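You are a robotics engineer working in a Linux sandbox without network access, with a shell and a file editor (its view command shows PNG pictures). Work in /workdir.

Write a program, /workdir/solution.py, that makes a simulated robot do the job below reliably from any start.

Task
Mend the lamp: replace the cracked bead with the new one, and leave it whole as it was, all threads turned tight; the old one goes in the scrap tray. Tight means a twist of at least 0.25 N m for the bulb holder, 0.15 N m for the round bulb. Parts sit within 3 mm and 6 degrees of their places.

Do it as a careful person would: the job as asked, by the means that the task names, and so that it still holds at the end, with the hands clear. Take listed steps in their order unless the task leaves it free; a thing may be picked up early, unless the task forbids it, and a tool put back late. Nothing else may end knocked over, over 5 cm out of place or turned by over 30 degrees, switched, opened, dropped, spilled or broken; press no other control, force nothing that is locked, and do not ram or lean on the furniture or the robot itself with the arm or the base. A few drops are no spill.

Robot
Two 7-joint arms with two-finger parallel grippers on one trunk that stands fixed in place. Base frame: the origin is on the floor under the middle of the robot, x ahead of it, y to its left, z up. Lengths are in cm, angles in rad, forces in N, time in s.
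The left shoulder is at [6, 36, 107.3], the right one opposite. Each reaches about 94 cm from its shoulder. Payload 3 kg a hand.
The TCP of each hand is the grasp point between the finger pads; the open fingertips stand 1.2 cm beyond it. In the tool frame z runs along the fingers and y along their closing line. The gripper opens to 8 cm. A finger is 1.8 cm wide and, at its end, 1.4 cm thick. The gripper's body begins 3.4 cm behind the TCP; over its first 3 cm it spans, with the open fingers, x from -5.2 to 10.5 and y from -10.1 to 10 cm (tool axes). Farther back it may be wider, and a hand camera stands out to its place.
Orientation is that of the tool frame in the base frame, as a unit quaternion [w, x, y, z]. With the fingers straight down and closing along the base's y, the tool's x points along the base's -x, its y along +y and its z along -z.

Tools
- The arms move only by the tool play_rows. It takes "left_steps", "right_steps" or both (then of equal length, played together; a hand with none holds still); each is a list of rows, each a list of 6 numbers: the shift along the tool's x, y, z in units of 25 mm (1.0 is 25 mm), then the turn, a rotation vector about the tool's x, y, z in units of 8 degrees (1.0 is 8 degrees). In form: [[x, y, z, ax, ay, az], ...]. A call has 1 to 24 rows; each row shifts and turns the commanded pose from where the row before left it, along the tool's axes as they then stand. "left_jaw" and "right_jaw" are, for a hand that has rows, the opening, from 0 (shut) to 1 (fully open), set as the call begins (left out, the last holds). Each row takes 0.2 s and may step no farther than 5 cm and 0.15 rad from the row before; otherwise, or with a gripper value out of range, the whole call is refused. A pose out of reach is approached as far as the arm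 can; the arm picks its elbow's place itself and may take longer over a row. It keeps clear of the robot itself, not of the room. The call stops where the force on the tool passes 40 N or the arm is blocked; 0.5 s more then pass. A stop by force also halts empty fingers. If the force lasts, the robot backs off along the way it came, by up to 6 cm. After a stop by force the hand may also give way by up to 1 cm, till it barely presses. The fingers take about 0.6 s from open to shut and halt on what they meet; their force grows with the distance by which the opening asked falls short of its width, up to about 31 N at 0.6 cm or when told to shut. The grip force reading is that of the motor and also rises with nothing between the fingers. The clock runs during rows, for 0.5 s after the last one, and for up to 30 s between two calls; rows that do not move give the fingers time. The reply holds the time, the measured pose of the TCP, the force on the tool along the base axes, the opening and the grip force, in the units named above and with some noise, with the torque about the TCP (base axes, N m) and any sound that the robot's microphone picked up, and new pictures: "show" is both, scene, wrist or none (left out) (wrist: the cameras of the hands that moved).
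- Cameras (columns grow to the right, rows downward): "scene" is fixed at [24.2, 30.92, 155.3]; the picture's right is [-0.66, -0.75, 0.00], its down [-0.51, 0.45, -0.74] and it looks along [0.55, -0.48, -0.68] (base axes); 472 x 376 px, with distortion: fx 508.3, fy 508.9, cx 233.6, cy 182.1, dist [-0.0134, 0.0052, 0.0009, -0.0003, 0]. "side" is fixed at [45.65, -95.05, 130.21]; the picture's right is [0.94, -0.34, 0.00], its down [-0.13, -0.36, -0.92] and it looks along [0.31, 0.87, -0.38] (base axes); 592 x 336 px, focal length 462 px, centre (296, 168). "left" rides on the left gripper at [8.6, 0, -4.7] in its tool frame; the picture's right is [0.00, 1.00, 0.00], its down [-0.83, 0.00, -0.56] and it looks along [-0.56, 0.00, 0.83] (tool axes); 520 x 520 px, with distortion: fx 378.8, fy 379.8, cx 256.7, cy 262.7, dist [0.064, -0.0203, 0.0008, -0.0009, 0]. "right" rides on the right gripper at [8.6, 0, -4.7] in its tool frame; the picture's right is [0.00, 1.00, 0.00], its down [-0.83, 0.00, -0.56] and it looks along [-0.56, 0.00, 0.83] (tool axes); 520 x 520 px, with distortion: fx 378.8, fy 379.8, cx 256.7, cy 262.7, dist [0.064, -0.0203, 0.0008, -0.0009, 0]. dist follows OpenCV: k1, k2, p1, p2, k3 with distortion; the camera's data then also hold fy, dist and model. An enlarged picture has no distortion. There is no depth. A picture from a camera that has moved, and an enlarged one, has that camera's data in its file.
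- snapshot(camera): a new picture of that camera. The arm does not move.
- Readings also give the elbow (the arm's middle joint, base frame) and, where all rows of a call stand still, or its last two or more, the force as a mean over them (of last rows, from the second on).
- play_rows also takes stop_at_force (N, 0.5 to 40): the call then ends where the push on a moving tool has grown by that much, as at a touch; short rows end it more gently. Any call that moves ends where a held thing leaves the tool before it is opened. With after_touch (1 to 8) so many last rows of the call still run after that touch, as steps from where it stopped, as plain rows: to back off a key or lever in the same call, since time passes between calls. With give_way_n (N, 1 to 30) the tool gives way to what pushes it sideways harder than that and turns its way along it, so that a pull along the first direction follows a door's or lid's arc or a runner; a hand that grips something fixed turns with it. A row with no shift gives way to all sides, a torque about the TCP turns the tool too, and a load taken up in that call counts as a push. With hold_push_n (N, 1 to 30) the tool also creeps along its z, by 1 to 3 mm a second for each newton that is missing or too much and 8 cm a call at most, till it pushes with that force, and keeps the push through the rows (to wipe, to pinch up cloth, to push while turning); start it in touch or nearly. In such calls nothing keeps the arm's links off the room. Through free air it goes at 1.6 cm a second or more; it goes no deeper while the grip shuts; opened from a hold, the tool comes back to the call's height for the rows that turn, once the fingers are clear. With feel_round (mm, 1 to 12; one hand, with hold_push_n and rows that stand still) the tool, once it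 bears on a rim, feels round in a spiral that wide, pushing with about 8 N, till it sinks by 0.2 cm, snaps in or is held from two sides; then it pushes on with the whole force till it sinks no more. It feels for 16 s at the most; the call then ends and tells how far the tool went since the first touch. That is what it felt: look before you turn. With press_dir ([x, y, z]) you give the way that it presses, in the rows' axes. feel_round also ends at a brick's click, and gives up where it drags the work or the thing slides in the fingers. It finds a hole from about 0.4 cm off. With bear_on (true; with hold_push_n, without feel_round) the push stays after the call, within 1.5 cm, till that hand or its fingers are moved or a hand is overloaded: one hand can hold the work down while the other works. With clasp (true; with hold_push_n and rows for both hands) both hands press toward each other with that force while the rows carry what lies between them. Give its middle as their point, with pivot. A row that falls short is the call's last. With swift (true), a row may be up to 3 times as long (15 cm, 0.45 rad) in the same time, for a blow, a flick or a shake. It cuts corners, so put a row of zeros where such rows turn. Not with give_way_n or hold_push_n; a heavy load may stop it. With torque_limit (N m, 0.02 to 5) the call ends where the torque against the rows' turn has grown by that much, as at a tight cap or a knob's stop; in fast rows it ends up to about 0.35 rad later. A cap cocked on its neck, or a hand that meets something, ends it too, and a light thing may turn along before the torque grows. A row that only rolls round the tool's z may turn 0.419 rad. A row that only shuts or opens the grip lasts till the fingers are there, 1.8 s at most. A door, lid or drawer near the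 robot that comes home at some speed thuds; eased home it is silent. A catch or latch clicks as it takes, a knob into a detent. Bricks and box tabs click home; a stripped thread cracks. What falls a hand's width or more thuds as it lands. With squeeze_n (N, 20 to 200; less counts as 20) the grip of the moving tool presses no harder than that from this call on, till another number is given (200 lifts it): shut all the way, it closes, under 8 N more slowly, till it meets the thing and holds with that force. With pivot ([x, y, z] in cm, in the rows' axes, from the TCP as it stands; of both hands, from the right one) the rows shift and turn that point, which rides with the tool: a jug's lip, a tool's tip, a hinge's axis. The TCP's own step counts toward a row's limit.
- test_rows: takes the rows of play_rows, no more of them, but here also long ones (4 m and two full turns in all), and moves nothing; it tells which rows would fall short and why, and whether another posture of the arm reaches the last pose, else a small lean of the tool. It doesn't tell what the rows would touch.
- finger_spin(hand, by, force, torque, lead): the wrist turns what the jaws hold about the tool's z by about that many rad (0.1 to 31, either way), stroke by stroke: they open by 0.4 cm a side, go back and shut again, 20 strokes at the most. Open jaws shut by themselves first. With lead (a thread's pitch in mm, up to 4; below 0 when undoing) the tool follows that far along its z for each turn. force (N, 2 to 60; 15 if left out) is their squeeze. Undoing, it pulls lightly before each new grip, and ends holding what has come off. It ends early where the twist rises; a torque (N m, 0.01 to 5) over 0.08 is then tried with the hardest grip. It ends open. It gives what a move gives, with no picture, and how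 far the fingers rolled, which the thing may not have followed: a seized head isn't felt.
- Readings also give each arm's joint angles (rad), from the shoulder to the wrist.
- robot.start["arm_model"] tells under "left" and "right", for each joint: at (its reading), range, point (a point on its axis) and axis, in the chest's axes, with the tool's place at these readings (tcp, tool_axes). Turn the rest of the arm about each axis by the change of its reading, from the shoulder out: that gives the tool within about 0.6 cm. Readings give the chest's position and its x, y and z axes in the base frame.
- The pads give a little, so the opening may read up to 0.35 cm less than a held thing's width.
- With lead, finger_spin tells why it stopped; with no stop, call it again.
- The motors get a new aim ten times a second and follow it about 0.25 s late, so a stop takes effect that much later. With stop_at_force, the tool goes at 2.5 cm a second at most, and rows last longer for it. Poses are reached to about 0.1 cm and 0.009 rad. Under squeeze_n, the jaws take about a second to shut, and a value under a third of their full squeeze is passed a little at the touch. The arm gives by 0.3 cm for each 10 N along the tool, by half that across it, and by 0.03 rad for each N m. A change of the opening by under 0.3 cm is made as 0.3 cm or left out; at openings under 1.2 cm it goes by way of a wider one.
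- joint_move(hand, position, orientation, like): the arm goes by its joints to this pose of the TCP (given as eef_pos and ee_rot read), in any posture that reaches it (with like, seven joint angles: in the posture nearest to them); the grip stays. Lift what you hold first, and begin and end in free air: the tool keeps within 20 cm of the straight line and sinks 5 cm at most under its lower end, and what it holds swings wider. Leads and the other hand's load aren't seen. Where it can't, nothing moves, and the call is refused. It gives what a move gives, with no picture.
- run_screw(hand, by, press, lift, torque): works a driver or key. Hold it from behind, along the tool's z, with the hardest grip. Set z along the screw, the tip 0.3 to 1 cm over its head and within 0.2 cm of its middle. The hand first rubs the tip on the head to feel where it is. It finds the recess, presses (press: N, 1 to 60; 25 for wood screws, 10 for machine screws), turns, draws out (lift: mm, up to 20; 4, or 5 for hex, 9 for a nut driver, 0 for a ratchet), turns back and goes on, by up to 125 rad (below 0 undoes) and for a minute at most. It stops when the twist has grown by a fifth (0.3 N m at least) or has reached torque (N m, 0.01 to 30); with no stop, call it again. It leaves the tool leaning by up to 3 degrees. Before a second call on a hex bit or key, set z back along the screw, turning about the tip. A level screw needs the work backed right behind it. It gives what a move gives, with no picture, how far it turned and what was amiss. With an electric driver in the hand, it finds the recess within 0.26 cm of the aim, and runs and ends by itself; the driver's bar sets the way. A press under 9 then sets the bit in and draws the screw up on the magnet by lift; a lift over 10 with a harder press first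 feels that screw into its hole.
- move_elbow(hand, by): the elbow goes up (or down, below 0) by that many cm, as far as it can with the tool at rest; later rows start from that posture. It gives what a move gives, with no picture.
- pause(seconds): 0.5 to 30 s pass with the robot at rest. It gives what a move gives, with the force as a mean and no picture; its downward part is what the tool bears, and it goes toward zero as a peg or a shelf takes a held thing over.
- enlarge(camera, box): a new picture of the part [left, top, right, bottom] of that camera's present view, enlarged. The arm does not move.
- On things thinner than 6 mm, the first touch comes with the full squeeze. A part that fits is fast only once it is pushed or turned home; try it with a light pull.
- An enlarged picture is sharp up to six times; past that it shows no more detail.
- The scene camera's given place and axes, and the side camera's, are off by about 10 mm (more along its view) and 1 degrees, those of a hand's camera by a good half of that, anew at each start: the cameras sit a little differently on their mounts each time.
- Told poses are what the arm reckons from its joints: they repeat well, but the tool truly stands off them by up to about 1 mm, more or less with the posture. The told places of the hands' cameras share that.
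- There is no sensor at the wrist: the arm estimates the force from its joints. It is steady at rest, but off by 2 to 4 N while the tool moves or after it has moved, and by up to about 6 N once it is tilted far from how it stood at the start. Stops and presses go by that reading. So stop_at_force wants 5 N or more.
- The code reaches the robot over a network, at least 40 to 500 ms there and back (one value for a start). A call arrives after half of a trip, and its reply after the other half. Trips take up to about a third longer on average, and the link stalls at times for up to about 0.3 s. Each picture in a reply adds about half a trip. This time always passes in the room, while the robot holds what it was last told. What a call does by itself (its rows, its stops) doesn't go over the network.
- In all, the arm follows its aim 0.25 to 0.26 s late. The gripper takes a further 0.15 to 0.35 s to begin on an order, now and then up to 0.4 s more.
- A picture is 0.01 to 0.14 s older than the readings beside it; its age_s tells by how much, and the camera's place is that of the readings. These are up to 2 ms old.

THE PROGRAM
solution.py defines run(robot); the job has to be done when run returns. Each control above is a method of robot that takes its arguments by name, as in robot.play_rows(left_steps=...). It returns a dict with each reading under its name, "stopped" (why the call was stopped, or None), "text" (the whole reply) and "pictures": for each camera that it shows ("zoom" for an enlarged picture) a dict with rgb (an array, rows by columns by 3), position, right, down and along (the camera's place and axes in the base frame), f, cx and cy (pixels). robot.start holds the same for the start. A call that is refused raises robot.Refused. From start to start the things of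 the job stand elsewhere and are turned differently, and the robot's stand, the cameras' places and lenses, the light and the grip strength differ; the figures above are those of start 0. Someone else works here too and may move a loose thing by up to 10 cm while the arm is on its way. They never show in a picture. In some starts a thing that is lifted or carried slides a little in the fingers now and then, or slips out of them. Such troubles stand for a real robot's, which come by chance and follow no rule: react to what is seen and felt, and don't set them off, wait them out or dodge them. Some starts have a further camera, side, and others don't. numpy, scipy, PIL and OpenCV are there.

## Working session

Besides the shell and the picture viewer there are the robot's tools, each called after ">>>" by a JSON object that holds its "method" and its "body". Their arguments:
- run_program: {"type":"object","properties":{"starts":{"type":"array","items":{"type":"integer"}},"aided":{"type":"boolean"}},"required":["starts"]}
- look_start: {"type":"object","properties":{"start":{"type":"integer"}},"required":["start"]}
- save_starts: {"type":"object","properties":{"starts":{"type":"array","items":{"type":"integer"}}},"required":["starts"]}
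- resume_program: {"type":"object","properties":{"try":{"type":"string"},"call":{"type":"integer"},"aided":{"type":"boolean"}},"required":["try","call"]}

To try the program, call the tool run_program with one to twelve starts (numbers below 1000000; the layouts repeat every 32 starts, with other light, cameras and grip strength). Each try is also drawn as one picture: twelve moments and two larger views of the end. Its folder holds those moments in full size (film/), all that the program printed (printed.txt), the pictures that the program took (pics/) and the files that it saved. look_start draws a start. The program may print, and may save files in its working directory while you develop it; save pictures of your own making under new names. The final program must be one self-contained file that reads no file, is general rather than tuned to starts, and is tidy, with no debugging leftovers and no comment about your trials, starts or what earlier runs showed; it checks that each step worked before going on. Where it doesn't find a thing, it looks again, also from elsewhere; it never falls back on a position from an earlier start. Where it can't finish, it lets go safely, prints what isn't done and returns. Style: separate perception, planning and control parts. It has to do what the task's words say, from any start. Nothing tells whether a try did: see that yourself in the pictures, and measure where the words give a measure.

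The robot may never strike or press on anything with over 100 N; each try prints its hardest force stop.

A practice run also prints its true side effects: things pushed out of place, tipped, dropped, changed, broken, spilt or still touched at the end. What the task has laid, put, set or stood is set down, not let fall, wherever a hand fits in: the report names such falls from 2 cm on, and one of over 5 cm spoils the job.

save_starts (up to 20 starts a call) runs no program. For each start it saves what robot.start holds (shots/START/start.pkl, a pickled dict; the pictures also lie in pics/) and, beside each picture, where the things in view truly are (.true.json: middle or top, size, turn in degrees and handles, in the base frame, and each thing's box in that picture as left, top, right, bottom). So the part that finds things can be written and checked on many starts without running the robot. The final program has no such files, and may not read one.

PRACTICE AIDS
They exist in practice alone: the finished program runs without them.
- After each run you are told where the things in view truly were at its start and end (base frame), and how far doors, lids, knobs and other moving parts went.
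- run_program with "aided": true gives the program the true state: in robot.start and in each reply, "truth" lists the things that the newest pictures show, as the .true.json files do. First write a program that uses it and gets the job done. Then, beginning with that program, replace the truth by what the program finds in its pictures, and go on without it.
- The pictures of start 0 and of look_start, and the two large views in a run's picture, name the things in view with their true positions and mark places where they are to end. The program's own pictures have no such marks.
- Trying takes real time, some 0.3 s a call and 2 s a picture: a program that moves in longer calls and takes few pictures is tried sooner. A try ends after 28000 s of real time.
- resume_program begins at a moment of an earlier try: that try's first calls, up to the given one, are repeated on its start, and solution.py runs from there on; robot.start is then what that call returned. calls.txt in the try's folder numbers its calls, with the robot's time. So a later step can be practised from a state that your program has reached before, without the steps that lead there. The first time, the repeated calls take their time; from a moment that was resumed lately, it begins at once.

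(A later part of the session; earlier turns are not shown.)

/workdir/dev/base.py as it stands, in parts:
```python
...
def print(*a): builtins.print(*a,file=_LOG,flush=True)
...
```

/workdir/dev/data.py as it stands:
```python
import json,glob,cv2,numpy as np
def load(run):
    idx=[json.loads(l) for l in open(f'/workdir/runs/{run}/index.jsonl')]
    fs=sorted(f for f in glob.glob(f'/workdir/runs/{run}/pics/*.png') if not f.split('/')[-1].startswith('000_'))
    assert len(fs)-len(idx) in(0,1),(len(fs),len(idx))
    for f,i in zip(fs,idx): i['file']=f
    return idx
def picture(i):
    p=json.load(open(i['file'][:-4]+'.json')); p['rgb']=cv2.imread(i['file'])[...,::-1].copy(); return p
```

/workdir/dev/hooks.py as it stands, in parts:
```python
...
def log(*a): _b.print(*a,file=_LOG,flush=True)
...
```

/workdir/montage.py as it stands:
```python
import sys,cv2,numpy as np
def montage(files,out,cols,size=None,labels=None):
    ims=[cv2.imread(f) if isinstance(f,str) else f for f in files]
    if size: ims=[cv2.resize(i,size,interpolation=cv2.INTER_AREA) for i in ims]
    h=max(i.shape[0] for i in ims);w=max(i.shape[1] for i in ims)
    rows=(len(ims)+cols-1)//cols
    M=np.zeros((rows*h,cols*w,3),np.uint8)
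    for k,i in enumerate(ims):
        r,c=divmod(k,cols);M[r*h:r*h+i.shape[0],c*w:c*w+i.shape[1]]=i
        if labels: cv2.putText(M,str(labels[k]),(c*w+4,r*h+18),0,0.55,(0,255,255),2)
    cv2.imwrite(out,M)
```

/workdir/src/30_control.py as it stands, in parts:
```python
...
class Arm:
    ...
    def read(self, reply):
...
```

```bash
cd /workdir && cat src/10_perception.py
```

```text
# ======================================================================================
# Perception
# ======================================================================================

# Least and greatest hue, and least saturation, with the table's grey taken as neutral.
HUES = {'green': (105, 160, 0.25), 'teal': (165, 200, 0.28), 'orange': (6, 24, 0.55),
        'red': (-18, 9, 0.45), 'brass': (24, 58, 0.42)}
MOUNT_SPREAD = np.array([0.5, 0.5, 0.7, 0.008, 0.008, 0.008])


@dataclass(frozen=True, eq=False)
class Piece:
    """A convex piece of one colour, as a cloud of points."""
    colour: str
    points: np.ndarray

    def placed(self, pose):
        return Piece(self.colour, self.points @ frame_of(pose).T + pose[:3])

    def raised(self, height):
        return Piece(self.colour, self.points + UP * height)


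def turned_piece(colour, profile):
    """The body of revolution with this profile of radii and heights."""
    angles = np.linspace(0, 2 * np.pi, 48, endpoint=False)
    return Piece(colour, np.array([(r * np.cos(a), r * np.sin(a), z) for r, z in profile for a in angles]))


def round_piece(colour, radius, half_height, middle, latitude):
    angles = np.linspace(-latitude, latitude, 19)
    return turned_piece(colour, zip(radius * np.cos(angles), middle + half_height * np.sin(angles)))


def tray_piece(corner=1.2):
    wall = turned_piece('red', [(corner - 0.3, 0), (corner, TRAY.height - 0.1)]).points
    return Piece('red', wall + np.sign(wall + 1e-9) * [*(TRAY_SIZE / 2 - corner), 0])


def finger_pieces(pose, opening):
    one = np.array([(x * wide, opening / 2 + y, z) for x in (-1, 1)
                    for wide, thick, z in ((1.0, 1.6, 1.35), (1.4, 4.0, -3.4)) for y in (-0.05, thick)])
    return [Piece('black', (one * [1, side, 1]) @ FINGERS_DOWN).placed(pose) for side in (-1, 1)]


BEAD_PIECE = turned_piece('teal', [(r, 1.7 + side * z) for r, z in ((2.3, 0), (2.22, 0.55), (1.82, 1.22), (1.12, 1.7))
                                   for side in (-1, 1)])
BEAD_HOLE = turned_piece('dark', [(0.6, 3.4)])
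RING_PIECE = turned_piece('brass', [(1.39, 0), (1.39, RING.height)])

# The first piece of each shape is the one by whose colour it is looked for.
SHAPES = {
    NEW_BEAD: [BEAD_PIECE, BEAD_HOLE],
    OLD_BEAD: [BEAD_PIECE, BEAD_HOLE],
    RING: [RING_PIECE],
    COLLAR: [turned_piece('black', [(1.19, 0), (1.19, COLLAR.height)])],
    TOP: [turned_piece('green', [(1.5, 1.7), (3.2, 2.6), (4.58, SHADE_HEIGHT)]),
          round_piece('pale', 2.23, 2.22, TOP.grip, 1.5),
          turned_piece('brass', [(1.3, 0), (1.3, 1.2)]),
          turned_piece('brass', [(1.2, 3.4)])],
    BASE: [Piece('orange', BEAD_PIECE.points).raised(FOOT_HEIGHT),
           turned_piece('pale', [(5.99, 0), (5.99, 1.9), (5.75, FOOT_HEIGHT - 0.05)])],
    TRAY: [tray_piece()],
}


def solid(part, pose):
    """All the part's points at a pose."""
    return np.vstack([piece.placed(pose).points for piece in SHAPES[part]])


def ramp(values, zero, one):
    return np.clip((values - zero) / (one - zero), 0, 1)


def sample(image, pixels):
    """The image's values at an array of pixel positions; zero outside it."""
    shape = pixels.shape[:-1]
    rows = pixels.reshape(-1, shape[-1], 2).astype(np.float32)
    return cv2.remap(image, rows, None, cv2.INTER_LINEAR).reshape(*shape, *image.shape[2:])


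class Camera:
    """What is learnt of a hand's camera: how it sits on its mount, and how it shows the table's grey."""

    def __init__(self):
        self.mount = np.zeros(6)
        self.grey = None
        self.calibrated = False


class View:
    """A hand camera's picture, freed of distortion and colour cast."""

    def __init__(self, camera, picture, tool, opening):
        self.camera, self.tool = camera, tool
        self.foreground = finger_pieces(tool, opening)
        self.focal, self.centre = picture['f'], np.array([picture['cx'], picture['cy']])
        self.position = np.array(picture['position'], float)
        self.axes = Rotation.from_matrix(np.array([picture[k] for k in ('right', 'down', 'along')]).T).as_matrix()
        rgb, self.covered = self.undistorted(picture)
        if camera.grey is None:
            _, saturation, value = cv2.split(cv2.cvtColor(rgb, cv2.COLOR_RGB2HSV))
            camera.grey = np.median(rgb[(saturation < 0.25) & (value > 0.15) & (self.clear() > 0)], axis=0)
        self.rgb = rgb / camera.grey
        self.hsv = cv2.cvtColor(cv2.GaussianBlur(self.rgb, (0, 0), 0.8), cv2.COLOR_RGB2HSV)
        self.masks = {}

    def undistorted(self, picture):
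        """The picture as a pinhole camera would take it, and a mask of the pixels that it covers."""
        rgb = np.asarray(picture['rgb'], np.float32) / 255
        size = rgb.shape[1::-1]
        lens, pinhole = (np.array([[self.focal, 0, self.centre[0]], [0, fy, self.centre[1]], [0, 0, 1]])
                         for fy in (picture.get('fy', self.focal), self.focal))
        distortion = np.array(picture.get('dist', np.zeros(5)), float)
        source, _ = cv2.initUndistortRectifyMap(lens, distortion, None, pinhole, size, cv2.CV_32FC2)
        covered = ((source > 2) & (source < np.array(size) - 3)).all(-1)
        return cv2.remap(rgb, source, None, cv2.INTER_LINEAR, borderMode=cv2.BORDER_REPLICATE), covered.astype(np.uint8)

    def local(self, points, mount=None):
        """The points in the camera's own axes."""
        mount = self.camera.mount if mount is None else mount
        return ((points - self.position) @ self.axes - mount[:3]) @ Rotation.from_rotvec(mount[3:]).as_matrix()

    def project(self, points):
        local = self.local(points)
        return self.centre + self.focal * local[..., :2] / np.maximum(local[..., 2:], 1.0)

    def outline(self, piece):
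        """Evenly spaced points round the piece's outline, their pixels and the outward normals."""
        pixels = self.project(piece.points)
        hull = cv2.convexHull(pixels.astype(np.float32), returnPoints=False)[:, 0]
        loop = np.r_[hull, hull[0]]
        way = np.r_[0, np.cumsum(np.linalg.norm(np.diff(pixels[loop], axis=0), axis=1))]
        stops = np.linspace(0, way[-1], int(np.clip(way[-1] / 5, 24, 140)), endpoint=False)
        points = np.stack([np.interp(stops, way, column) for column in piece.points[loop].T], 1)
        pixels = self.project(points)
        tangents = np.roll(pixels, -1, 0) - np.roll(pixels, 1, 0)
        return points, pixels, unit(tangents[:, ::-1] * [1, -1])

    def clear(self, pieces=()):
        """A mask of the pixels outside the fingers, what they hold, and these pieces."""
        mask = self.covered.copy()
        for piece in [*self.foreground, *pieces]:
            pixels = np.clip(self.project(piece.points), -5000, 5000).round().astype(np.int32)
            cv2.fillConvexPoly(mask, cv2.convexHull(pixels), 0)
        return mask

    def hidden(self, points, piece):
        """Which of the points lie behind the piece."""
        _, rim, normals = self.outline(piece)
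        inside = (self.project(points) @ normals.T - (rim * normals).sum(1)).max(1) < 3
        farther = np.linalg.norm(points - self.position, axis=1) > np.linalg.norm(piece.points.mean(0) - self.position)
        return inside & farther & (points[:, 2] < piece.points[:, 2].max() - 0.15)

    def mask(self, colour):
        """How much each pixel has this colour, from 0 to 1."""
        if colour not in self.masks:
            hue, saturation, value = cv2.split(self.hsv)
            if colour == 'pale':
                mask = ramp(value, 1.0, 1.25) * ramp(saturation, 0.35, 0.25)
            elif colour == 'dark':
                mask = ramp(value, 0.6, 0.4)
            elif colour == 'black':
                mask = ramp(value, 0.55, 0.4) * ramp(saturation, 0.6, 0.45)
            else:
                low, high, least = HUES[colour]
                off = np.abs((hue - (low + high) / 2 + 180) % 360 - 180) - (high - low) / 2
                mask = ramp(off, 3, -1) * ramp(saturation, least - 0.1, least + 0.05) * ramp(value, 0.08, 0.16)
            if colour == 'brass':
                glare = ramp((self.rgb * self.camera.grey)[..., :2].min(2), 0.88, 0.95)
                mask = np.maximum(mask, glare)
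            self.masks[colour] = mask.astype(np.float32)
        return self.masks[colour]

    def edges(self, colour, pixels, normals, reach, gloss):
        """How far along each normal the colour ends in a sharp edge, and whether one was found.

        Over the last few pixels, as many as gloss tells, a sheen may hide the colour.
        """
        steps = np.arange(-reach - gloss - 3, reach + 6)
        lines = pixels[:, None] + steps[:, None] * normals[:, None]
        aside = normals[:, None, ::-1] * [1, -1]
        rgb = np.mean([sample(self.rgb, lines + k * aside) for k in (-1.5, 0, 1.5)], axis=0)
        contrast = np.linalg.norm(np.gradient(rgb, axis=1), axis=2)
        mask = sample(self.mask(colour), lines)
        tried = np.flatnonzero(np.abs(steps) <= reach)
        before, here, after = (contrast[:, tried + k] for k in (-1, 0, 1))
        sharpness = (here >= np.maximum(before, after)) * (here - (contrast[:, tried - 3] + contrast[:, tried + 3]) / 2)
        inside = np.max([mask[:, tried - k] * (1 - 0.5 * k / (gloss + 3)) for k in range(2, gloss + 4)], axis=0)
        outside = (mask[:, tried + 2] + mask[:, tried + 4]) / 2
        score = np.sqrt(ramp(sharpness, 0.01, 0.2)) * inside * (1 - 0.85 * outside)
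        best = np.arange(len(pixels)), np.argmax(score * np.exp(-0.5 * (steps[tried] / reach) ** 2), axis=1)
        fraction = (before - after)[best] / np.minimum(2 * (before + after - 2 * here)[best], -1e-6)
        return steps[tried][best[1]] + np.clip(fraction, -0.5, 0.5), score[best] > 0.14

    @cached_property
    def bare_table(self):
        """A mask of the wide, smooth, grey regions."""
        _, saturation, value = cv2.split(self.hsv)
        smooth = np.log(cv2.GaussianBlur(self.rgb, (0, 0), 1.2) + 0.05)
        slope = np.sqrt(sum((g ** 2).sum(2) for g in np.gradient(smooth, axis=(0, 1))))
        plain = (saturation < 0.22) & (value > 0.35) & (value < 1.5) & (slope < 0.045) & (self.clear() > 0)
        regions, count = ndimage.label(ndimage.binary_opening(plain, iterations=2))
        index = np.arange(1, count + 1)
        wide = ndimage.sum_labels(plain, regions, index) > 0.04 * plain.size
        grey = np.abs(ndimage.mean(value, regions, index) - 0.95) < 0.3
        return ndimage.binary_dilation(np.isin(regions, index[wide & grey]), iterations=2).astype(np.uint8)


@dataclass
class Match:
    """The edges found for a shape in one view."""
    points: np.ndarray      # on the shape, in its own frame
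    planes: np.ndarray      # normals of the planes through the camera that should touch it there
    shown: float            # the share of the outline that nothing hides
    support: float          # the share of that which lies on an edge


def match(view, shape, pose, others, reach):
    """Look for the shape's outline near where the pose puts it."""
    own, clear = [piece.placed(pose) for piece in shape], view.clear()
    points, planes = [np.zeros((0, 3))], [np.zeros((0, 3))]
    whole = shown = supported = 0
    for piece in own:
        rim, pixels, normals = view.outline(piece)
        seen = (sample(clear, pixels + 3 * normals) > 0) & (sample(clear, pixels - 3 * normals) > 0)
        for other in own + others:
            if other is not piece and seen.any():
                seen &= ~view.hidden(rim, other)
        whole, shown = whole + len(seen), shown + seen.sum()
        if seen.any():
            rim, pixels, normals = rim[seen], pixels[seen], normals[seen]
            offsets, found = view.edges(piece.colour, pixels, normals, reach, len(seen) // 12)
            across = ((pixels - view.centre) * normals).sum(1) + offsets
            points.append((rim[found] - pose[:3]) @ frame_of(pose))
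            planes.append(unit(np.c_[normals, -across / view.focal])[found])
            supported += np.sum(found & (np.abs(offsets) < 1.3 + len(seen) / 70))
    return Match(np.vstack(points), np.vstack(planes), shown / whole, supported / max(shown, 1))


def fit(views, shape, pose, spread, others, mount_spread=np.zeros(6), reaches=(24, 10, 5, 3)):
    """Move the shape, and the camera on its mount, till the outline lies on edges in all views.

    The spreads tell how far each number may be expected to be off. Returns the pose and the matches.
    """
    camera = views[0].camera
    spread = np.r_[spread, mount_spread]
    free = spread > 0
    prior, state = np.r_[pose, camera.mount * ~free[6:]], np.r_[pose, camera.mount]

    def unpack(scaled):
        full = prior.copy()
        full[free] += scaled * spread[free]
        return full

    def residuals(scaled, matches, tolerance):
        full = unpack(scaled)
        frame = frame_of(full[:6])
        off = np.concatenate([view.focal * (unit(view.local(m.points @ frame.T + full[:3], full[6:])) * m.planes).sum(1)
                              for view, m in zip(views, matches)])
        return np.r_[0.5 * np.sign(off) * np.sqrt(np.log1p((off / tolerance) ** 2)), scaled]

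    for reach in reaches:
        matches = [match(view, shape, state[:6], others, reach) for view in views]
        start = (state - prior)[free] / spread[free]
        state = unpack(least_squares(residuals, start, args=(matches, reach / 5), method='lm', xtol=1e-3).x)
        camera.mount = state[6:]
    return state[:6], [match(view, shape, state[:6], others, 4) for view in views]


def blobs(view, piece, height, around, span, clear):
    """Points at this height near another, where the piece's colour forms a blob of its size; the best first."""
    radius = np.linalg.norm(piece.points[:, :2], axis=1).max()
    x, y = np.meshgrid(*(c + np.arange(-span - radius, span + radius, radius / 5) for c in around[:2]))
    plane = np.dstack([x, y, np.full_like(x, height)])
    laid = sample(view.mask(piece.colour) * clear, view.project(plane))
    response = cv2.GaussianBlur(laid, (0, 0), 3) - cv2.GaussianBlur(laid, (0, 0), 6)
    peaks = (response == ndimage.maximum_filter(response, 7)) & (response > 0.1)
    return plane[peaks][np.argsort(-response[peaks])]


class TableMap:
    """The table's level and edges, and a height map of whatever stands on it besides the known things."""

    LOW, HIGH = np.array([30, -75, 0]), np.array([118, 60, 30])

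    def __init__(self, level, views, known):
        self.level = level
        cells = np.moveaxis(np.mgrid[tuple(map(slice, self.LOW, self.HIGH))], 0, -1) + UP * level
        # Space that is seen against bare table is empty.
        empty, other = np.zeros(cells.shape[:3], bool), np.zeros(cells.shape[:2], bool)
        for view in views:
            pixels = view.project(cells)
            unknown = ndimage.binary_erosion(view.clear(known), iterations=8) & (view.bare_table == 0)
            empty |= sample(view.bare_table, pixels) > 0
            other |= sample(unknown.astype(np.uint8), pixels[:, :, 0]) > 0
        regions, _ = ndimage.label(ndimage.binary_opening(empty[..., 0], iterations=2))
        if not regions.any():
            raise Trouble('the table was not seen')
        ground = cells[:, :, 0]
        top = ground[regions == 1 + np.argmax(np.bincount(regions.ravel())[1:])]
        self.front, self.left = np.percentile(top[:, 0], 0.5) - 0.5, np.percentile(top[:, 1], 99.5) + 0.5
        taken = other & ~empty[..., 0] & (ground[..., 0] > self.front + 2) & (ground[..., 1] < self.left - 2)
        for piece in known:
            if piece.points[:, 2].min() < level + 1:
                middle = piece.points.mean(0)
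                taken &= apart(ground, middle) > apart(piece.points, middle).max() + 1.0
        taken = ndimage.binary_opening(taken, np.ones((2, 2)))
        filled = taken[..., None] & np.logical_and.accumulate(~empty, axis=2)
        self.field = ndimage.distance_transform_edt(~filled) - 0.5 if filled.any() else np.full(filled.shape, 99.0)

    def distance(self, points):
        """From points to the nearest thing on the map."""
        index = points - self.LOW - UP * self.level
        inside = np.clip(index, 0, self.HIGH - self.LOW - 1)
        within = ndimage.map_coordinates(self.field, np.moveaxis(inside, -1, 0), order=1)
        return np.hypot(np.maximum(within, 0), np.linalg.norm(index - inside, axis=-1))


@dataclass
class Sighting:
    pose: np.ndarray
    shown: float
    support: float


class Eyes:
    """Finds the things in views, and keeps the scene up to date."""

    # Besides upright, a dropped part may come to rest at these tilts.
    TILTS = {TOP: np.radians([52, 126]), RING: [np.pi / 2], COLLAR: [np.pi / 2]}
    # The least share of the outline that must be in sight, and of that on edges, for a find to count.
    ENOUGH = {RING: (0.75, 0.7), COLLAR: (0.75, 0.7), NEW_BEAD: (0.5, 0.55), OLD_BEAD: (0.5, 0.45),
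              TOP: (0.3, 0.6), BASE: (0.25, 0.6), TRAY: (0.45, 0.5)}

    def __init__(self, scene):
        self.scene = scene

    def shape(self, part):
        if part is not BASE:
            return SHAPES[part]
        shape = SHAPES[BASE] + [RING_PIECE.raised(BASE_SEAT - RING.height)]
        covered = BASE_SEAT + sum(p.height for p in self.scene.stack)
        if covered < BASE.height:
            shape.append(turned_piece('brass', [(0.5, covered), (0.5, BASE.height - 0.15), (0.38, BASE.height)]))
        return shape

    def pieces(self, without=()):
        return [piece.placed(pose) for part, pose in self.scene.things().items() if part not in without
                for piece in self.shape(part) if piece is not BEAD_HOLE]

    def whole_lamp(self):
        """The base and all that is on it, as one shape."""
        shape, height = self.shape(BASE), BASE_SEAT
        for part in self.scene.stack:
            shape = shape + [piece.raised(height) for piece in SHAPES[part] if piece is not BEAD_HOLE]
            height += part.height
        return shape

    # ---- at the start

    def find_lamp(self, views):
        """Find the whole lamp while the table's level is not known yet. True if it was found."""
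        shape = self.whole_lamp()
        bead, shade = (next(p for p in shape if p.colour == colour) for colour in ('orange', 'green'))
        guesses = []
        for view in views:
            for level in view.position[2] - np.arange(30, 70, 2.0):
                beads, shades = (blobs(view, p, level + p.points[:, 2].mean(), view.position, 50, view.clear())[:4]
                                 for p in (bead, shade))
                guesses += [(apart(a, b), upright([*a[:2], level])) for a in beads for b in shades]
        for _, guess in sorted(guesses, key=lambda g: g[0])[:6]:
            views[0].camera.mount = np.zeros(6)
            pose, matches = fit(views, shape, guess, [2, 2, 2, 0, 0, 0], [], MOUNT_SPREAD)
            if any(m.shown > 0.3 and m.support > 0.55 for m in matches):
                self.scene.places[BASE] = pose
                return True
        return False

    def calibrate(self, views, spread):
        """Fit the camera's mount to views of the lamp, whose place is known to this spread."""
        scene = self.scene
        scene.places[BASE], matches = fit(views, self.whole_lamp(), scene.places[BASE], [spread] * 3 + [0] * 3,
                                          self.pieces((BASE, TRAY, *scene.stack)), MOUNT_SPREAD, (40, 24, 10, 5, 3))
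        views[0].camera.calibrated = np.median([m.support for m in matches]) > 0.6

    def map_table(self, views):
        self.scene.table = TableMap(self.scene.places[BASE][2], views, self.pieces())

    # ---- single things

    def refine(self, view, part, pose, spread, reaches=(24, 10, 5, 3)):
        """Fit a part to one view; it tilts about the point by which it is gripped."""
        shape = [piece.raised(-part.grip) for piece in self.shape(part)]
        centred = np.r_[point_on(pose, part.grip), pose[3:]]
        centred, (found,) = fit([view], shape, centred, spread, self.pieces((part, TRAY)), reaches=reaches)
        return Sighting(np.r_[point_on(centred, -part.grip), centred[3:]], found.shown, found.support)

    def counts(self, part, sighting):
        shown, support = self.ENOUGH[part]
        return sighting.shown > shown and sighting.support > support

    def looks_right(self, view, part, pose):
        """Is the silhouette filled with the part's colour? Only the cracked bead has pale chips."""
        if part is BASE:
            return True
        key, *rest = (piece.placed(pose) for piece in SHAPES[part])
        inside = ndimage.binary_erosion(view.clear([key]) < view.clear(rest), iterations=2)
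        if not inside.any() or view.mask(key.colour)[inside].mean() < (0.3 if part is TRAY else 0.5):
            return False
        chips = ndimage.binary_opening(inside & (view.mask('pale') > 0.5) & (view.hsv[..., 0] < 80))
        return key.colour != 'teal' or (chips.sum() > 0.025 * inside.sum()) == (part is OLD_BEAD)

    def on_table(self, view, part, point):
        """Is there bare table round the point, or the lamp's foot or the tray under it?"""
        table = self.scene.table
        angles = np.linspace(0, 2 * np.pi, 32, endpoint=False)
        around = view.project(point + (1.3 * part.radius + 0.6) * np.c_[np.cos(angles), np.sin(angles), 0 * angles])
        bare = sample(view.bare_table, around).sum() / max(sample(view.clear(), around).sum(), 8)
        within = point[0] > table.front and point[1] < table.left
        return within and (bare > 0.2 or part is BASE or self.level_under(part, point) > table.level)

    def level_under(self, part, point):
        return self.scene.table.level if part in (BASE, TRAY) else self.scene.level_at(point)

    def resting(self, part, point, tilt, way):
        """The pose in which the part rests at this tilt, with its first piece over the point."""
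        pose = np.array([0, 0, 0, -tilt * np.sin(way), tilt * np.cos(way), way])
        aside = point - SHAPES[part][0].placed(pose).points.mean(0)
        return shifted(pose, [*aside[:2], self.level_under(part, point) - solid(part, pose)[:, 2].min()])

    def find(self, view, part, around, span):
        """The pose of a thing that rests within the span of a point, or None."""
        key, level = SHAPES[part][0], self.scene.table.level
        clear = view.clear([p for p in self.pieces((part,)) if p.colour == key.colour])
        points = [p for rise in (0, FOOT_HEIGHT)
                  for p in blobs(view, key, level + rise + key.points[:, 2].mean(), around, span, clear)
                  if abs(self.level_under(part, p) - level - rise) < 1 and self.on_table(view, part, p)][:6]
        spins = np.arange(6) * np.pi / 6 if part is TRAY else [0]
        spread = [1.5, 1.5, 0.04, 0, 0, 0.3 * (part is TRAY)]
        found = [self.refine(view, part, self.resting(part, p, 0, spin), spread) for p in points for spin in spins]
        if not any(self.counts(part, s) and s.support > 0.85 for s in found):
            found += [self.refine(view, part, self.resting(part, p, tilt, way), [1.5, 1.5, 0.1, 0.2, 0.2, 0])
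                      for p in points[:3] for tilt in self.TILTS.get(part, ()) for way in np.arange(8) * np.pi / 4]
        found = [s for s in found if self.counts(part, s) and self.looks_right(view, part, s.pose)]
        best = max(found, key=lambda s: s.support - 0.005 * apart(s.pose, around) - 0.05 * tilt_of(s.pose), default=None)
        return best and best.pose

    def on_rod(self, view, part):
        """The part's pose if it is on top of the stack, or None."""
        if part is TOP:
            found = self.refine(view, part, self.scene.seat(part), [0.2, 0.2, 0.5, 0, 0, 0])
        else:
            found = self.refine(view, part, self.scene.seat(part), [0.12, 0.12, 0.08, 0, 0, 0], (6, 4, 3))
        seen = found.shown > 0.2 and found.support > 0.35 and self.looks_right(view, part, found.pose)
        return found.pose if seen else None

    def follow_base(self, view):
        """Take the base's place anew if the view shows it. True if it does."""
        found = self.refine(view, BASE, self.scene.places[BASE], [0.5, 0.5, 0.08, 0, 0, 0])
        pose = found.pose if self.counts(BASE, found) else self.find(view, BASE, found.pose, 15)
        if pose is not None:
            self.scene.places[BASE] = pose
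        return pose is not None

    def spot(self, view, part, around):
        """Look for a thing on the rod, then near a point, then all over the table. True if it was seen."""
        scene = self.scene
        if part is BASE:
            return self.follow_base(view)
        if part in scene.stack:
            self.follow_base(view)
        below = [p for p in scene.stack if p is not part]
        without = Eyes(replace(scene, stack=below))
        pose = None if part is TRAY or TOP in below else without.on_rod(view, part)
        for span in (3, 40):
            pose = without.find(view, part, around, span) if pose is None else pose
        if pose is not None:
            scene.put(part, pose)
        return pose is not None

    def in_hand(self, view, part, expected):
        """The pose of a held part, which may have slid or swung in the fingers."""
        spread = [0.06, 0.06, 0.5, 0.04, 0.04, 0] if part is TOP else [0.15, 0.15, 0.5, 0, 0, 0]
        found = self.refine(view, part, expected, spread)
        return found.pose if found.support > 0.35 else expected
```

```bash
cd /workdir && for s in 3 24; do echo == $s; grep -n "^      \[\|holds =" runs/023_start$s/log.txt | sed 's/^[0-9]*: *//' | grep -E " r n(9|8|7|6|5|4|2) .* hold |holds =|torque_limit" | grep -v "w 5\.[5-9]" | grep -v "w 6\." | sed -E 's/q4 [0-9.]+ //' | cut -c1-170 | head -48; done
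```

```text
== 3
[34] 76.0 r n9  [ 76.6  -24.37  92.78] F [-4.8  1.   3.2] M -0.23 w 4.32 q7 -2.23 foot -93 hold -171 z86.2
< holds = True  
[44] 91.8 r n9  [ 76.68 -24.37  92.84] F [-5.4  1.9  7.5] M -0.11 w 4.3 q7 -2.23 foot -93 hold 19 z86.3
< holds = True  
[54] 106.8 r n9  [ 76.63 -24.51  92.74] F [-3.7 -0.8  5.5] M -0.13 w 4.3 q7 -2.22 foot -92 hold -152 z86.4
< holds = True  
[64] 122.4 r n9  [ 76.66 -24.53  92.79] F [-6.   0.3  6.9] M -0.01 w 4.3 q7 -2.22 foot -92 hold 38 z86.4
< holds = True  
[75] 138.8 r n9  [ 76.76 -24.9   92.77] F [-3.9 -1.7  6.4] M 0.02 w 4.32 q7 -2.23 foot -87 hold -137 z86.5
< holds = True  
[85] 153.8 r n9  [ 76.92 -25.15  92.82] F [-4.5 -2.1  6.1] M -0.37 w 4.37 q7 -2.24 foot -83 hold 49 z86.5
< holds = True  
[95] 169.0 r n9  [ 76.92 -25.52  92.86] F [-3.  -1.2  5.3] M -0.02 w 4.34 q7 -2.24 foot -80 hold -124 z86.6
< holds = True  
[105] 184.4 r n9  [ 76.9  -25.6   92.81] F [-2.9  0.3  5.4] M -0.36 w 4.4 q7 -2.24 foot -80 hold 66 z86.6
< holds = True  
[115] 200.0 r n9  [ 76.92 -25.57  92.81] F [-4.2  1.1  2.8] M -0.23 w 4.35 q7 -2.23 foot -80 hold -103 z86.6
< holds = False  
[261] 498.9 r n2  [ 76.98 -25.64  92.85] F [-0.2  0.   3.6] M -0.16 w 4.34 q7 0.61 foot -80 hold 80 z86.6
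< holds = True  
[280] 528.0 r n9 torque_limit=0.25 [ 77.06 -25.45  92.55] F [1.6 4.  3.8] M -0.03 w 4.38 q7 0.80 foot -82 hold -108 z86.5
[288] 540.8 r n9 torque_limit=0.25 [ 77.11 -25.51  92.53] F [-0.6 -0.4  2.6] M -0.27 w 4.42 q7 0.81 foot -82 hold 63 z86.5
[297] 554.1 r n9 torque_limit=0.25 [ 77.22 -25.4   92.71] F [0.4 1.9 5.6] M -0.11 w 4.35 q7 0.80 foot -85 hold -124 z86.4
[306] 567.5 r n9 torque_limit=0.25 [ 77.38 -25.31  92.66] F [0.3 1.2 2.5] M -0.01 w 4.35 q7 0.81 foot -86 hold 47 z86.4
[316] 582.8 r n9 torque_limit=0.25 [ 77.41 -25.28  92.58] F [-2.2 -1.   5.8] M -0.05 w 4.34 q7 0.80 foot -86 hold -143 z86.3
[326] 598.0 r n9 torque_limit=0.25 [ 77.49 -25.2   92.57] F [0.4 0.8 6.6] M 0.01 w 4.35 q7 0.80 foot -87 hold 28 z86.3
[335] 612.8 r n9 torque_limit=0.25 [ 77.56 -25.17  92.67] F [-2.1  1.3  4.6] M -0.22 w 4.3 q7 0.80 foot -88 hold -161 z86.2
[344] 626.4 r n7 torque_limit=0.25 [ 77.72 -25.3   92.67] F [0.4 0.1 1.2] M -0.28 w 4.32 q7 -0.24 foot -105 hold 85 z86.2 stopped in row 7 (right hand): the torque grew b
[353] 638.2 r n1 torque_limit=0.25 [ 77.91 -25.36  92.65] F [ 2.7 -1.5  1.4] M -0.08 w 4.32 q7 -2.18 foot -106 hold 85 z86.2 stopped in row 1 (right hand): the torque gre
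== 24
[35] 81.2 r n9  [66.95 -9.7  92.55] F [-4.9  0.8  5.4] M -0.09 w 4.31 q7 -2.14 foot -102 hold -170 z86.2
< holds = True  
[46] 99.7 r n9  [67.03 -9.67 92.57] F [-5.6 -1.1  5.9] M -0.12 w 4.28 q7 -2.12 foot -102 hold 19 z86.3
< holds = True  
[55] 115.3 r n9  [67.14 -9.58 92.63] F [-5.1  2.4  6.4] M -0.19 w 4.28 q7 -2.14 foot -105 hold -147 z86.4
< holds = True  
[66] 134.2 r n9  [67.24 -9.53 92.58] F [-7.5  0.7  4.5] M -0.32 w 4.31 q7 -2.13 foot -105 hold 43 z86.4
< holds = True  
[78] 154.1 r n9  [67.31 -9.48 92.53] F [-2.8 -0.2  4.5] M -0.02 w 4.37 q7 -2.13 foot -105 hold -128 z86.4
< holds = True  
[87] 169.9 r n9  [67.36 -9.44 92.65] F [-7.2  1.2  6.9] M -0.18 w 4.31 q7 -2.14 foot -107 hold 64 z86.5
< holds = True  
[98] 189.7 r n9  [67.57 -9.35 92.62] F [-6.7 -1.4  6.3] M -0.01 w 4.42 q7 -2.14 foot -108 hold -105 z86.6
< holds = True  
[110] 210.4 r n9  [67.55 -9.35 92.5 ] F [-4.7 -0.7  5.9] M -0.1 w 4.34 q7 -2.15 foot -108 hold 84 z86.6
< holds = False  
[286] 615.0 r n2  [67.81 -9.46 92.73] F [ 0.2 -0.1  3.3] M -0.11 w 4.31 q7 0.88 foot -108 hold -93 z86.6
< holds = True  
[307] 650.4 r n9 torque_limit=0.25 [67.59 -9.05 92.36] F [-2.1  2.9  2.9] M -0.09 w 4.37 q7 1.07 foot -110 hold 79 z86.5
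[316] 665.4 r n9 torque_limit=0.25 [67.6  -9.01 92.31] F [-2.5 -1.7  4. ] M 0.03 w 4.37 q7 1.08 foot -110 hold -111 z86.5
[325] 680.8 r n9 torque_limit=0.25 [67.66 -9.02 92.43] F [-0.8  1.1  4.2] M 0.07 w 4.37 q7 1.08 foot -111 hold 60 z86.4
[334] 695.8 r n9 torque_limit=0.25 [67.86 -8.81 92.43] F [-1.3  1.9  5.2] M -0.13 w 4.42 q7 1.08 foot -117 hold -124 z86.4
[343] 710.4 r n9 torque_limit=0.25 [67.97 -8.56 92.39] F [-2.1 -1.1  1.6] M 0.01 w 4.37 q7 -0.44 foot -118 hold 142 z86.3 stopped in row 6 (right hand): the torque grew b
[352] 724.8 r n9 torque_limit=0.25 [68.04 -8.29 92.34] F [-2.6  1.7  3.7] M -0.15 w 4.4 q7 1.09 foot -120 hold -46 z86.3
[361] 739.9 r n9 torque_limit=0.25 [68.06 -8.23 92.45] F [-4.7  3.   6.7] M -0.07 w 4.28 q7 1.08 foot -120 hold 124 z86.2
[370] 753.4 r n2 torque_limit=0.25 [68.22 -8.31 92.44] F [-4.4 -1.5  3.4] M -0.1 w 4.31 q7 -1.40 foot -120 hold 87 z86.2
```

```bash
cd /workdir && ls runs/023_start3 && cat > dev/tight.py <<'E'
import sys,re,glob
import numpy as np
for R in sys.argv[1:]:
  for d in sorted(glob.glob(f'/workdir/runs/{R}_start*'),key=lambda d:int(d.split('start')[1])):
    L=open(d+'/log.txt').read().split('\n')
    g=lambda l,k:float(re.search(k+r' (-?[\d.]+)',l).group(1))
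    it=[i for i,l in enumerate(L) if l.startswith('> tighten')]
    if not it: continue
    ent=[l for l in L[:it[-1]] if ' r n2 ' in l and ' hold ' in l and 'w 4.' in l]
    # entry: hold before the catch turn
    idx=max(i for i,l in enumerate(L[:it[-1]]) if l.startswith('> holds'))
    e=[l for l in L[:idx] if ' hold ' in l]
    entry=g(e[-2],' hold') if len(e)>1 else np.nan
    S=[l for l in L[it[-1]:] if ' r n1  [' in l and ' hold ' in l and g(l,' w')<4.7][-11:-1]
    print(d.split('/')[-1][4:].ljust(8),'entry %4d'%entry,' '.join('%d:%.2f'%(-((g(l,' hold')-entry+180)%360-180),g(l,' M')) for l in S),'| foot',int(g(S[-1],'foot')-g(S[0],'foot')))
E
python dev/tight.py 022 023 | cut -c1-200
```

```text
calls.txt
film
film.png
index.jsonl
log.txt
pics
printed.txt
solution.py
start3   entry  115 35:0.11 39:0.27 45:0.49 | foot -4
start4   entry  -79 -21:0.10 -14:0.10 -7:0.12 -1:0.11 7:0.03 13:0.08 20:0.25 26:0.22 31:0.40 38:0.59 | foot -3
start7   entry  -62 -24:0.02 -17:0.01 -10:-0.02 -3:0.10 4:0.06 11:0.25 18:0.24 24:0.27 31:0.48 37:0.42 | foot -1
start8   entry  -91 -15:0.08 -8:0.18 -2:0.05 5:0.02 12:0.10 17:0.11 24:0.31 30:0.26 34:0.41 37:0.56 | foot -10
start16  entry  -66 -24:0.15 -17:0.01 -11:0.07 -3:0.05 4:0.02 10:0.08 18:0.25 24:0.32 30:0.37 37:0.52 | foot -1
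start20  entry  -76 -21:-0.02 -14:0.22 -7:0.05 0:0.19 7:0.14 13:0.04 20:0.16 27:0.23 34:0.42 40:0.59 | foot -1
start22  entry  -71 -37:-0.23 -37:-0.22 -30:-0.22 -23:-0.15 -16:-0.21 -9:-0.14 -2:0.01 5:0.06 12:0.16 19:0.24 | foot 0
start24  entry  -58 -19:0.01 -12:-0.06 -5:-0.05 2:-0.12 9:-0.09 14:0.11 21:0.25 28:0.27 35:0.39 41:0.46 | foot -1
start25  entry  -81 -29:0.20 -22:0.26 -15:0.30 -8:0.21 -1:0.25 6:0.31 12:0.33 19:0.42 26:0.58 33:0.67 | foot -1
start26  entry  -56 -12:-0.13 -5:-0.09 2:0.16 8:0.05 15:-0.04 22:-0.05 29:0.22 35:0.09 41:0.27 42:0.63 | foot -8
start31  entry  -71 -13:0.18 -7:0.18 0:0.13 7:0.18 13:0.24 20:0.29 27:0.43 34:0.44 41:0.56 46:0.76 | foot -2
```

```bash
cd /workdir && cat > dev/bulb.py <<'E'
import sys,json,glob
for R in sys.argv[1:]:
  for d in sorted(glob.glob(f'/workdir/runs/{R}_start*'),key=lambda d:int(d.split('start')[1])):
    out=[]
    for l in open(d+'/index.jsonl'):
        t=json.loads(l)['truth']
        if 'round bulb' in t and 'bulb holder' in t:
            v=round((t['round bulb']['yaw']-t['bulb holder']['yaw']+180)%360-180)
            if not out or out[-1]!=v: out.append(v)
    print(d.split('/')[-1],out[:14],out[-1])
E
python dev/bulb.py 022 023 | cut -c1-160; grep -n "> undo" -A9 runs/023_start22/log.txt | cut -c1-170; tail -1 runs/023_start22/index.jsonl | python -c "
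import json,sys
t=json.loads(sys.stdin.read())['truth']
for k in ('round bulb','bulb holder','marble lamp foot'): print(t[k])"
```

```text
022_start1 [0] 0
023_start3 [0, 6, 0] 0
023_start4 [0] 0
023_start7 [0] 0
023_start8 [0, 1, 0, 1] 1
023_start16 [0, 1] 1
023_start20 [0] 0
023_start22 [0] 0
023_start24 [0] 0
023_start25 [0] 0
023_start26 [0] 0
023_start27 [0] 0
023_start31 [0] 0
46:> undo
47-      [26] 73.3 r n1 right_jaw=0.71 [72.14 -4.31 92.4 ] F [-0.5  0.2  1.3] M -0.21 w 5.7 q4 1.37 q7 0.10 foot -87 hold 0 z86.2
48-      [27] 74.9 r n3  [72.09 -4.31 92.39] F [-1.6  3.1  1. ] M -0.09 w 5.7 q4 1.38 q7 0.92 foot -87 hold 0 z86.2
49-      [28] 76.2 r n1 show=wrist [72.07 -4.29 92.4 ] F [-0.6  3.5  1. ] M -0.05 w 5.7 q4 1.37 q7 0.91 foot -87 hold 0 z86.2
50-< follow_base view = True ERR [ 0.01  0.09 -0.05] tilt 0/0 
51-      [29] 77.7 r n1  [72.07 -4.32 92.54] F [-0.6  2.1  0.4] M -0.11 w 5.7 q4 1.38 q7 0.91 foot -87 hold 0 z86.2
52-      [30] 79.8 r n1 right_jaw=0.00 [72.07 -4.33 92.54] F [-1.2  2.   0.6] M -0.11 w 4.28 q4 1.38 q7 0.91 foot -87 hold 0 z86.2
53-      [31] 81.4 r n3  [72.07 -4.33 92.54] F [-2.2  1.5  3.9] M -0.08 w 4.28 q4 1.38 q7 0.91 foot -87 hold 0 z86.2
54-      [32] 83.0 r n3  [72.08 -4.33 92.54] F [-2.8  1.2  5.5] M -0.1 w 4.28 q4 1.38 q7 0.91 foot -87 hold 0 z86.2
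55-      [33] 85.9 r n9  [72.2  -4.38 92.59] F [ 2.6 -0.7  4.1] M -0.15 w 4.28 q4 1.34 q7 -2.19 foot -87 hold -171 z86.2
{'name': 'round bulb', 'centre': [72.3, -3.6, 91.5], 'size': [4.5, 4.5, 6.9], 'yaw': -167.0, 'tilt': 0, 'foot_top_z': [88.1, 95.0]}
{'name': 'bulb holder', 'centre': [72.3, -3.6, 87.9], 'size': [3.8, 3.8, 3.4], 'yaw': -167.0, 'tilt': 0, 'foot_top_z': [86.2, 89.6]}
{'name': 'marble lamp foot', 'centre': [72.5, -3.5, 80.5], 'size': [12.0, 12.4, 13.1], 'yaw': -79.0, 'tilt': 0, 'foot_top_z': [74.0, 87.1]}
```

```bash
cd /workdir && python - <<'E'
import json
last=None
for l in open('runs/023_start3/index.jsonl'):
    e=json.loads(l); t=e['truth']
    v=(t['round bulb']['yaw'],t['bulb holder']['yaw'],t['round bulb']['centre'][2],t['bulb holder']['centre'][2])
    d=round((v[0]-v[1]+180)%360-180)
    if d!=last or (d==6 and e['n']<60): print(e['n'],e['label'],v,d)
    last=d
E
grep -n "> undo" -A14 runs/023_start3/log.txt | cut -c1-170; ls runs | sed 's/_start.*//' | sort | uniq -c | tr '\n' ' '
```

```text
3 survey (-94.0, -94.0, 91.5, 87.9) 0
348 tighten / do_up (-14.0, -20.0, 91.5, 87.9) 6
357 tighten / do_up (-21.0, -21.0, 91.5, 87.9) 0
47:> undo
48-      [27] 66.3 r n1 right_jaw=0.71 [ 76.74 -24.45  92.53] F [ 0.3 -0.2  0.2] M -0.23 w 5.7 q4 1.47 q7 0.07 foot -94 hold 0 z86.2
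49-      [28] 67.6 r n3  [ 76.72 -24.45  92.51] F [ 0.8 -0.1 -0.5] M -0.03 w 5.7 q4 1.47 q7 0.86 foot -94 hold 0 z86.2
50-      [29] 68.4 r n1 show=wrist [ 76.71 -24.4   92.52] F [ 0.5  0.8 -0.2] M 0.02 w 5.7 q4 1.47 q7 0.86 foot -94 hold 0 z86.2
51-< follow_base view = True ERR [ 0.21 -0.07  0.08] tilt 0/0 
52-      [30] 69.5 r n1  [ 76.76 -24.5   92.85] F [ 1.4  0.3 -0.7] M -0.19 w 5.7 q4 1.47 q7 0.85 foot -94 hold 0 z86.2
53-      [31] 70.5 r n2  [ 76.73 -24.4   92.71] F [ 0.7 -0.2 -1.8] M -0.13 w 5.7 q4 1.47 q7 0.86 foot -94 hold 0 z86.2
54-      [32] 72.3 r n1 right_jaw=0.00 [ 76.69 -24.43  92.73] F [ 1.1 -0.6 -1.2] M -0.21 w 4.32 q4 1.48 q7 0.86 foot -94 hold 0 z86.2
55-      [33] 73.5 r n3  [ 76.69 -24.43  92.72] F [-0.4 -1.1  3.4] M -0.2 w 4.34 q4 1.48 q7 0.86 foot -94 hold 0 z86.2
56-      [34] 76.0 r n9  [ 76.6  -24.37  92.78] F [-4.8  1.   3.2] M -0.23 w 4.32 q4 1.45 q7 -2.23 foot -93 hold -171 z86.2
57-> holds [ 0.7 -0.2 -1.8]
58-      [35] 77.3 r n3  [ 76.56 -24.35  92.76] F [-3.3  1.6 -1.3] M -0.02 w 4.32 q4 1.46 q7 -2.22 foot -93 hold -171 z86.2
59-      [36] 79.2 r n13 stop_at_force=5.50 [ 76.58 -24.36  92.76] F [-2.9  1.5 -3. ] M -0.07 w 4.32 q4 1.46 q7 -2.22 foot -93 hold -171 z86.2 stopped in row 6 (right han
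60-< holds = True  
61-      [37] 80.5 r n1 right_jaw=0.71 [ 76.67 -24.45  92.83] F [-0.8  1.1 -2.5] M 0.07 w 5.73 q4 1.45 q7 -2.23 foot -93 hold -171 z86.2
      1 003       1 004       4 005       1 006       1 007       2 008       2 009       2 010       1 011       1 012       1 013       2 014       1 015       1 016       3 017       1 018       1 019      12 020       2 021       1 022      12 023 
```

```bash
cd /workdir && cat dev/dbg.py dev/off.py; cat dev/q2.py; grep -n "grip \|Plan(" runs/023_start27/log.txt | tail -12 | cut -c1-200; ls shots | tr '\n' ' '
```

```text
# offline replay helper for new-format runs
from offp import *
def entry(run,n):
    return [i for i in load(run) if i['n']==n][0]
def state(i):
    st=i['state']; cam=Camera(); cam.mount=np.array(st['mount']); cam.grey=np.array(st['grey'],np.float32) if st['grey'] else None; cam.calibrated=True
    sc=Scene(places={PARTS[k]:np.array(v) for k,v in st['places'].items()},stack=[PARTS[k] for k in st['stack']])
    class T: level=sc.places[BASE][2]; front=40; left=50
    sc.table=T; v=view_of(i,cam)
    if st['held']: v.held=PARTS[st['held'][0]],np.array(st['held'][1])
    return sc,Eyes(sc),v
# offline helpers round the real perception code
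import sys,pickle; sys.path.insert(0,'/workdir/dev'); sys.path.insert(0,'/workdir')
exec(''.join(open('/workdir/src/'+f).read() for f in('00_head.py','10_perception.py')))
from data import *
from montage import montage
np.set_printoptions(precision=2,suppress=True,linewidth=200)
TRUE_NAME={NEW_BEAD:'new bead',OLD_BEAD:'cracked bead',RING:'brass ring',COLLAR:'black collar',TOP:'bulb holder',BASE:'orange bead',TRAY:'scrap'}
def true(i,part):
    t=i['truth'].get(TRUE_NAME[part])
    if t is None: return None
    if part is TRAY: return np.array([*t['top'][:2],74.,0,0,np.radians(t['yaw'])])
    if part is BASE: return upright([*t['centre'][:2],74.])
    return upright(np.array(t['centre'])-UP*t['size'][2]/2)
_a=np.arctan2(.5615,.8275); CAM=np.array([[0,1,0],[-np.cos(_a),0,-np.sin(_a)],[-np.sin(_a),0,np.cos(_a)]]).T
def view_of(i,cam):
    p=picture(i); A=np.array([p['right'],p['down'],p['along']]).T@CAM.T
    A=Rotation.from_matrix(A).as_matrix()
    return View(cam,p,pose_of(np.array(p['position'])-A@[8.6,0,-4.7],A@FINGERS_DOWN),i['read'][i['cam']+'_width'])
def show(view,pieces,scale=1,tint=None):
    im=np.clip(view.rgb[...,::-1]*120,0,255).astype(np.uint8); im[view.clear()==0]//=2
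    if tint is not None: im[tint,1]=np.minimum(im[tint,1].astype(int)+60,255)
    im=cv2.resize(im,None,fx=scale,fy=scale,interpolation=cv2.INTER_CUBIC)
    for p in pieces:
        for q in view.outline(p)[1]:
            if np.abs(q).max()<2000: cv2.circle(im,tuple(int(x) for x in(q*scale+(scale-1)/2)*8),8,(0,255,255),-1,cv2.LINE_AA,3)
    return im
RUNS=['019_start0']+[f'020_start{s}' for s in range(1,13)]
from offp import *
def f(p): return '%s m%.1f'%(np.r_[p.pose[:3],np.degrees(p.pose[3:])].round(0),p.margin)
for r in ('020_start7','020_start8','020_start10','020_start3','020_start1'):
    J=job_of(r); sc=J.scene; P=J.planner; R,L=J.right,J.left; sc.stack=[]
    put(R,upright([*sc.places[BASE][:2],102],2)); put(L,upright([36,45,113])); L.resting=True
    print(r,sc.places[TRAY],sc.places[BASE][:2])
    for a in (R,L):
        p=P.discarding(a); print('  ',a.side,f(p),'\n     ',why(P,a,p.pose,5.2,(OLD_BEAD,)))
323:< grip right new bead = Plan([89.58 10.73 76.1   0.41 -0.65  3.71] m-243.7)  
324:< grip right new bead = Plan([89.56 10.76 76.19  0.35 -0.71  3.39] m-228.1)  
325:< grip left new bead = Plan([89.54 10.79 76.19  0.27 -0.74 -2.58] m-0.5)  
329:< grip left new bead False = Plan([89.54 10.79 76.19  0.27 -0.74 -2.58] m-0.5)  
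342:< grip right new bead = Plan([89.53 10.77 76.1   0.41 -0.65  3.71] m-204.3)  
343:< grip right new bead = Plan([89.53 10.77 76.1   0.41 -0.65  3.71] m-204.3)  
344:< grip left new bead = Plan([89.49 10.84 76.19  0.27 -0.74 -2.58] m-0.6)  
348:< grip left new bead False = Plan([89.49 10.84 76.19  0.27 -0.74 -2.58] m-0.6)  
361:< grip right new bead = Plan([89.52 10.84 76.1   0.13 -0.76  3.31] m-227.9)  
362:< grip right new bead = Plan([89.5  10.87 76.19  0.06 -0.79  3.42] m-204.0)  
363:< grip left new bead = Plan([89.53 10.77 76.19  0.27 -0.74 -2.58] m-0.5)  
367:< grip left new bead False = Plan([89.53 10.77 76.19  0.27 -0.74 -2.58] m-0.5)  
0 1 10 11 12 13 14 15 16 17 18 19 2 20 21 22 23 24 25 26 27 28 29 3 30 31 4 5 6 7 8 9 
```

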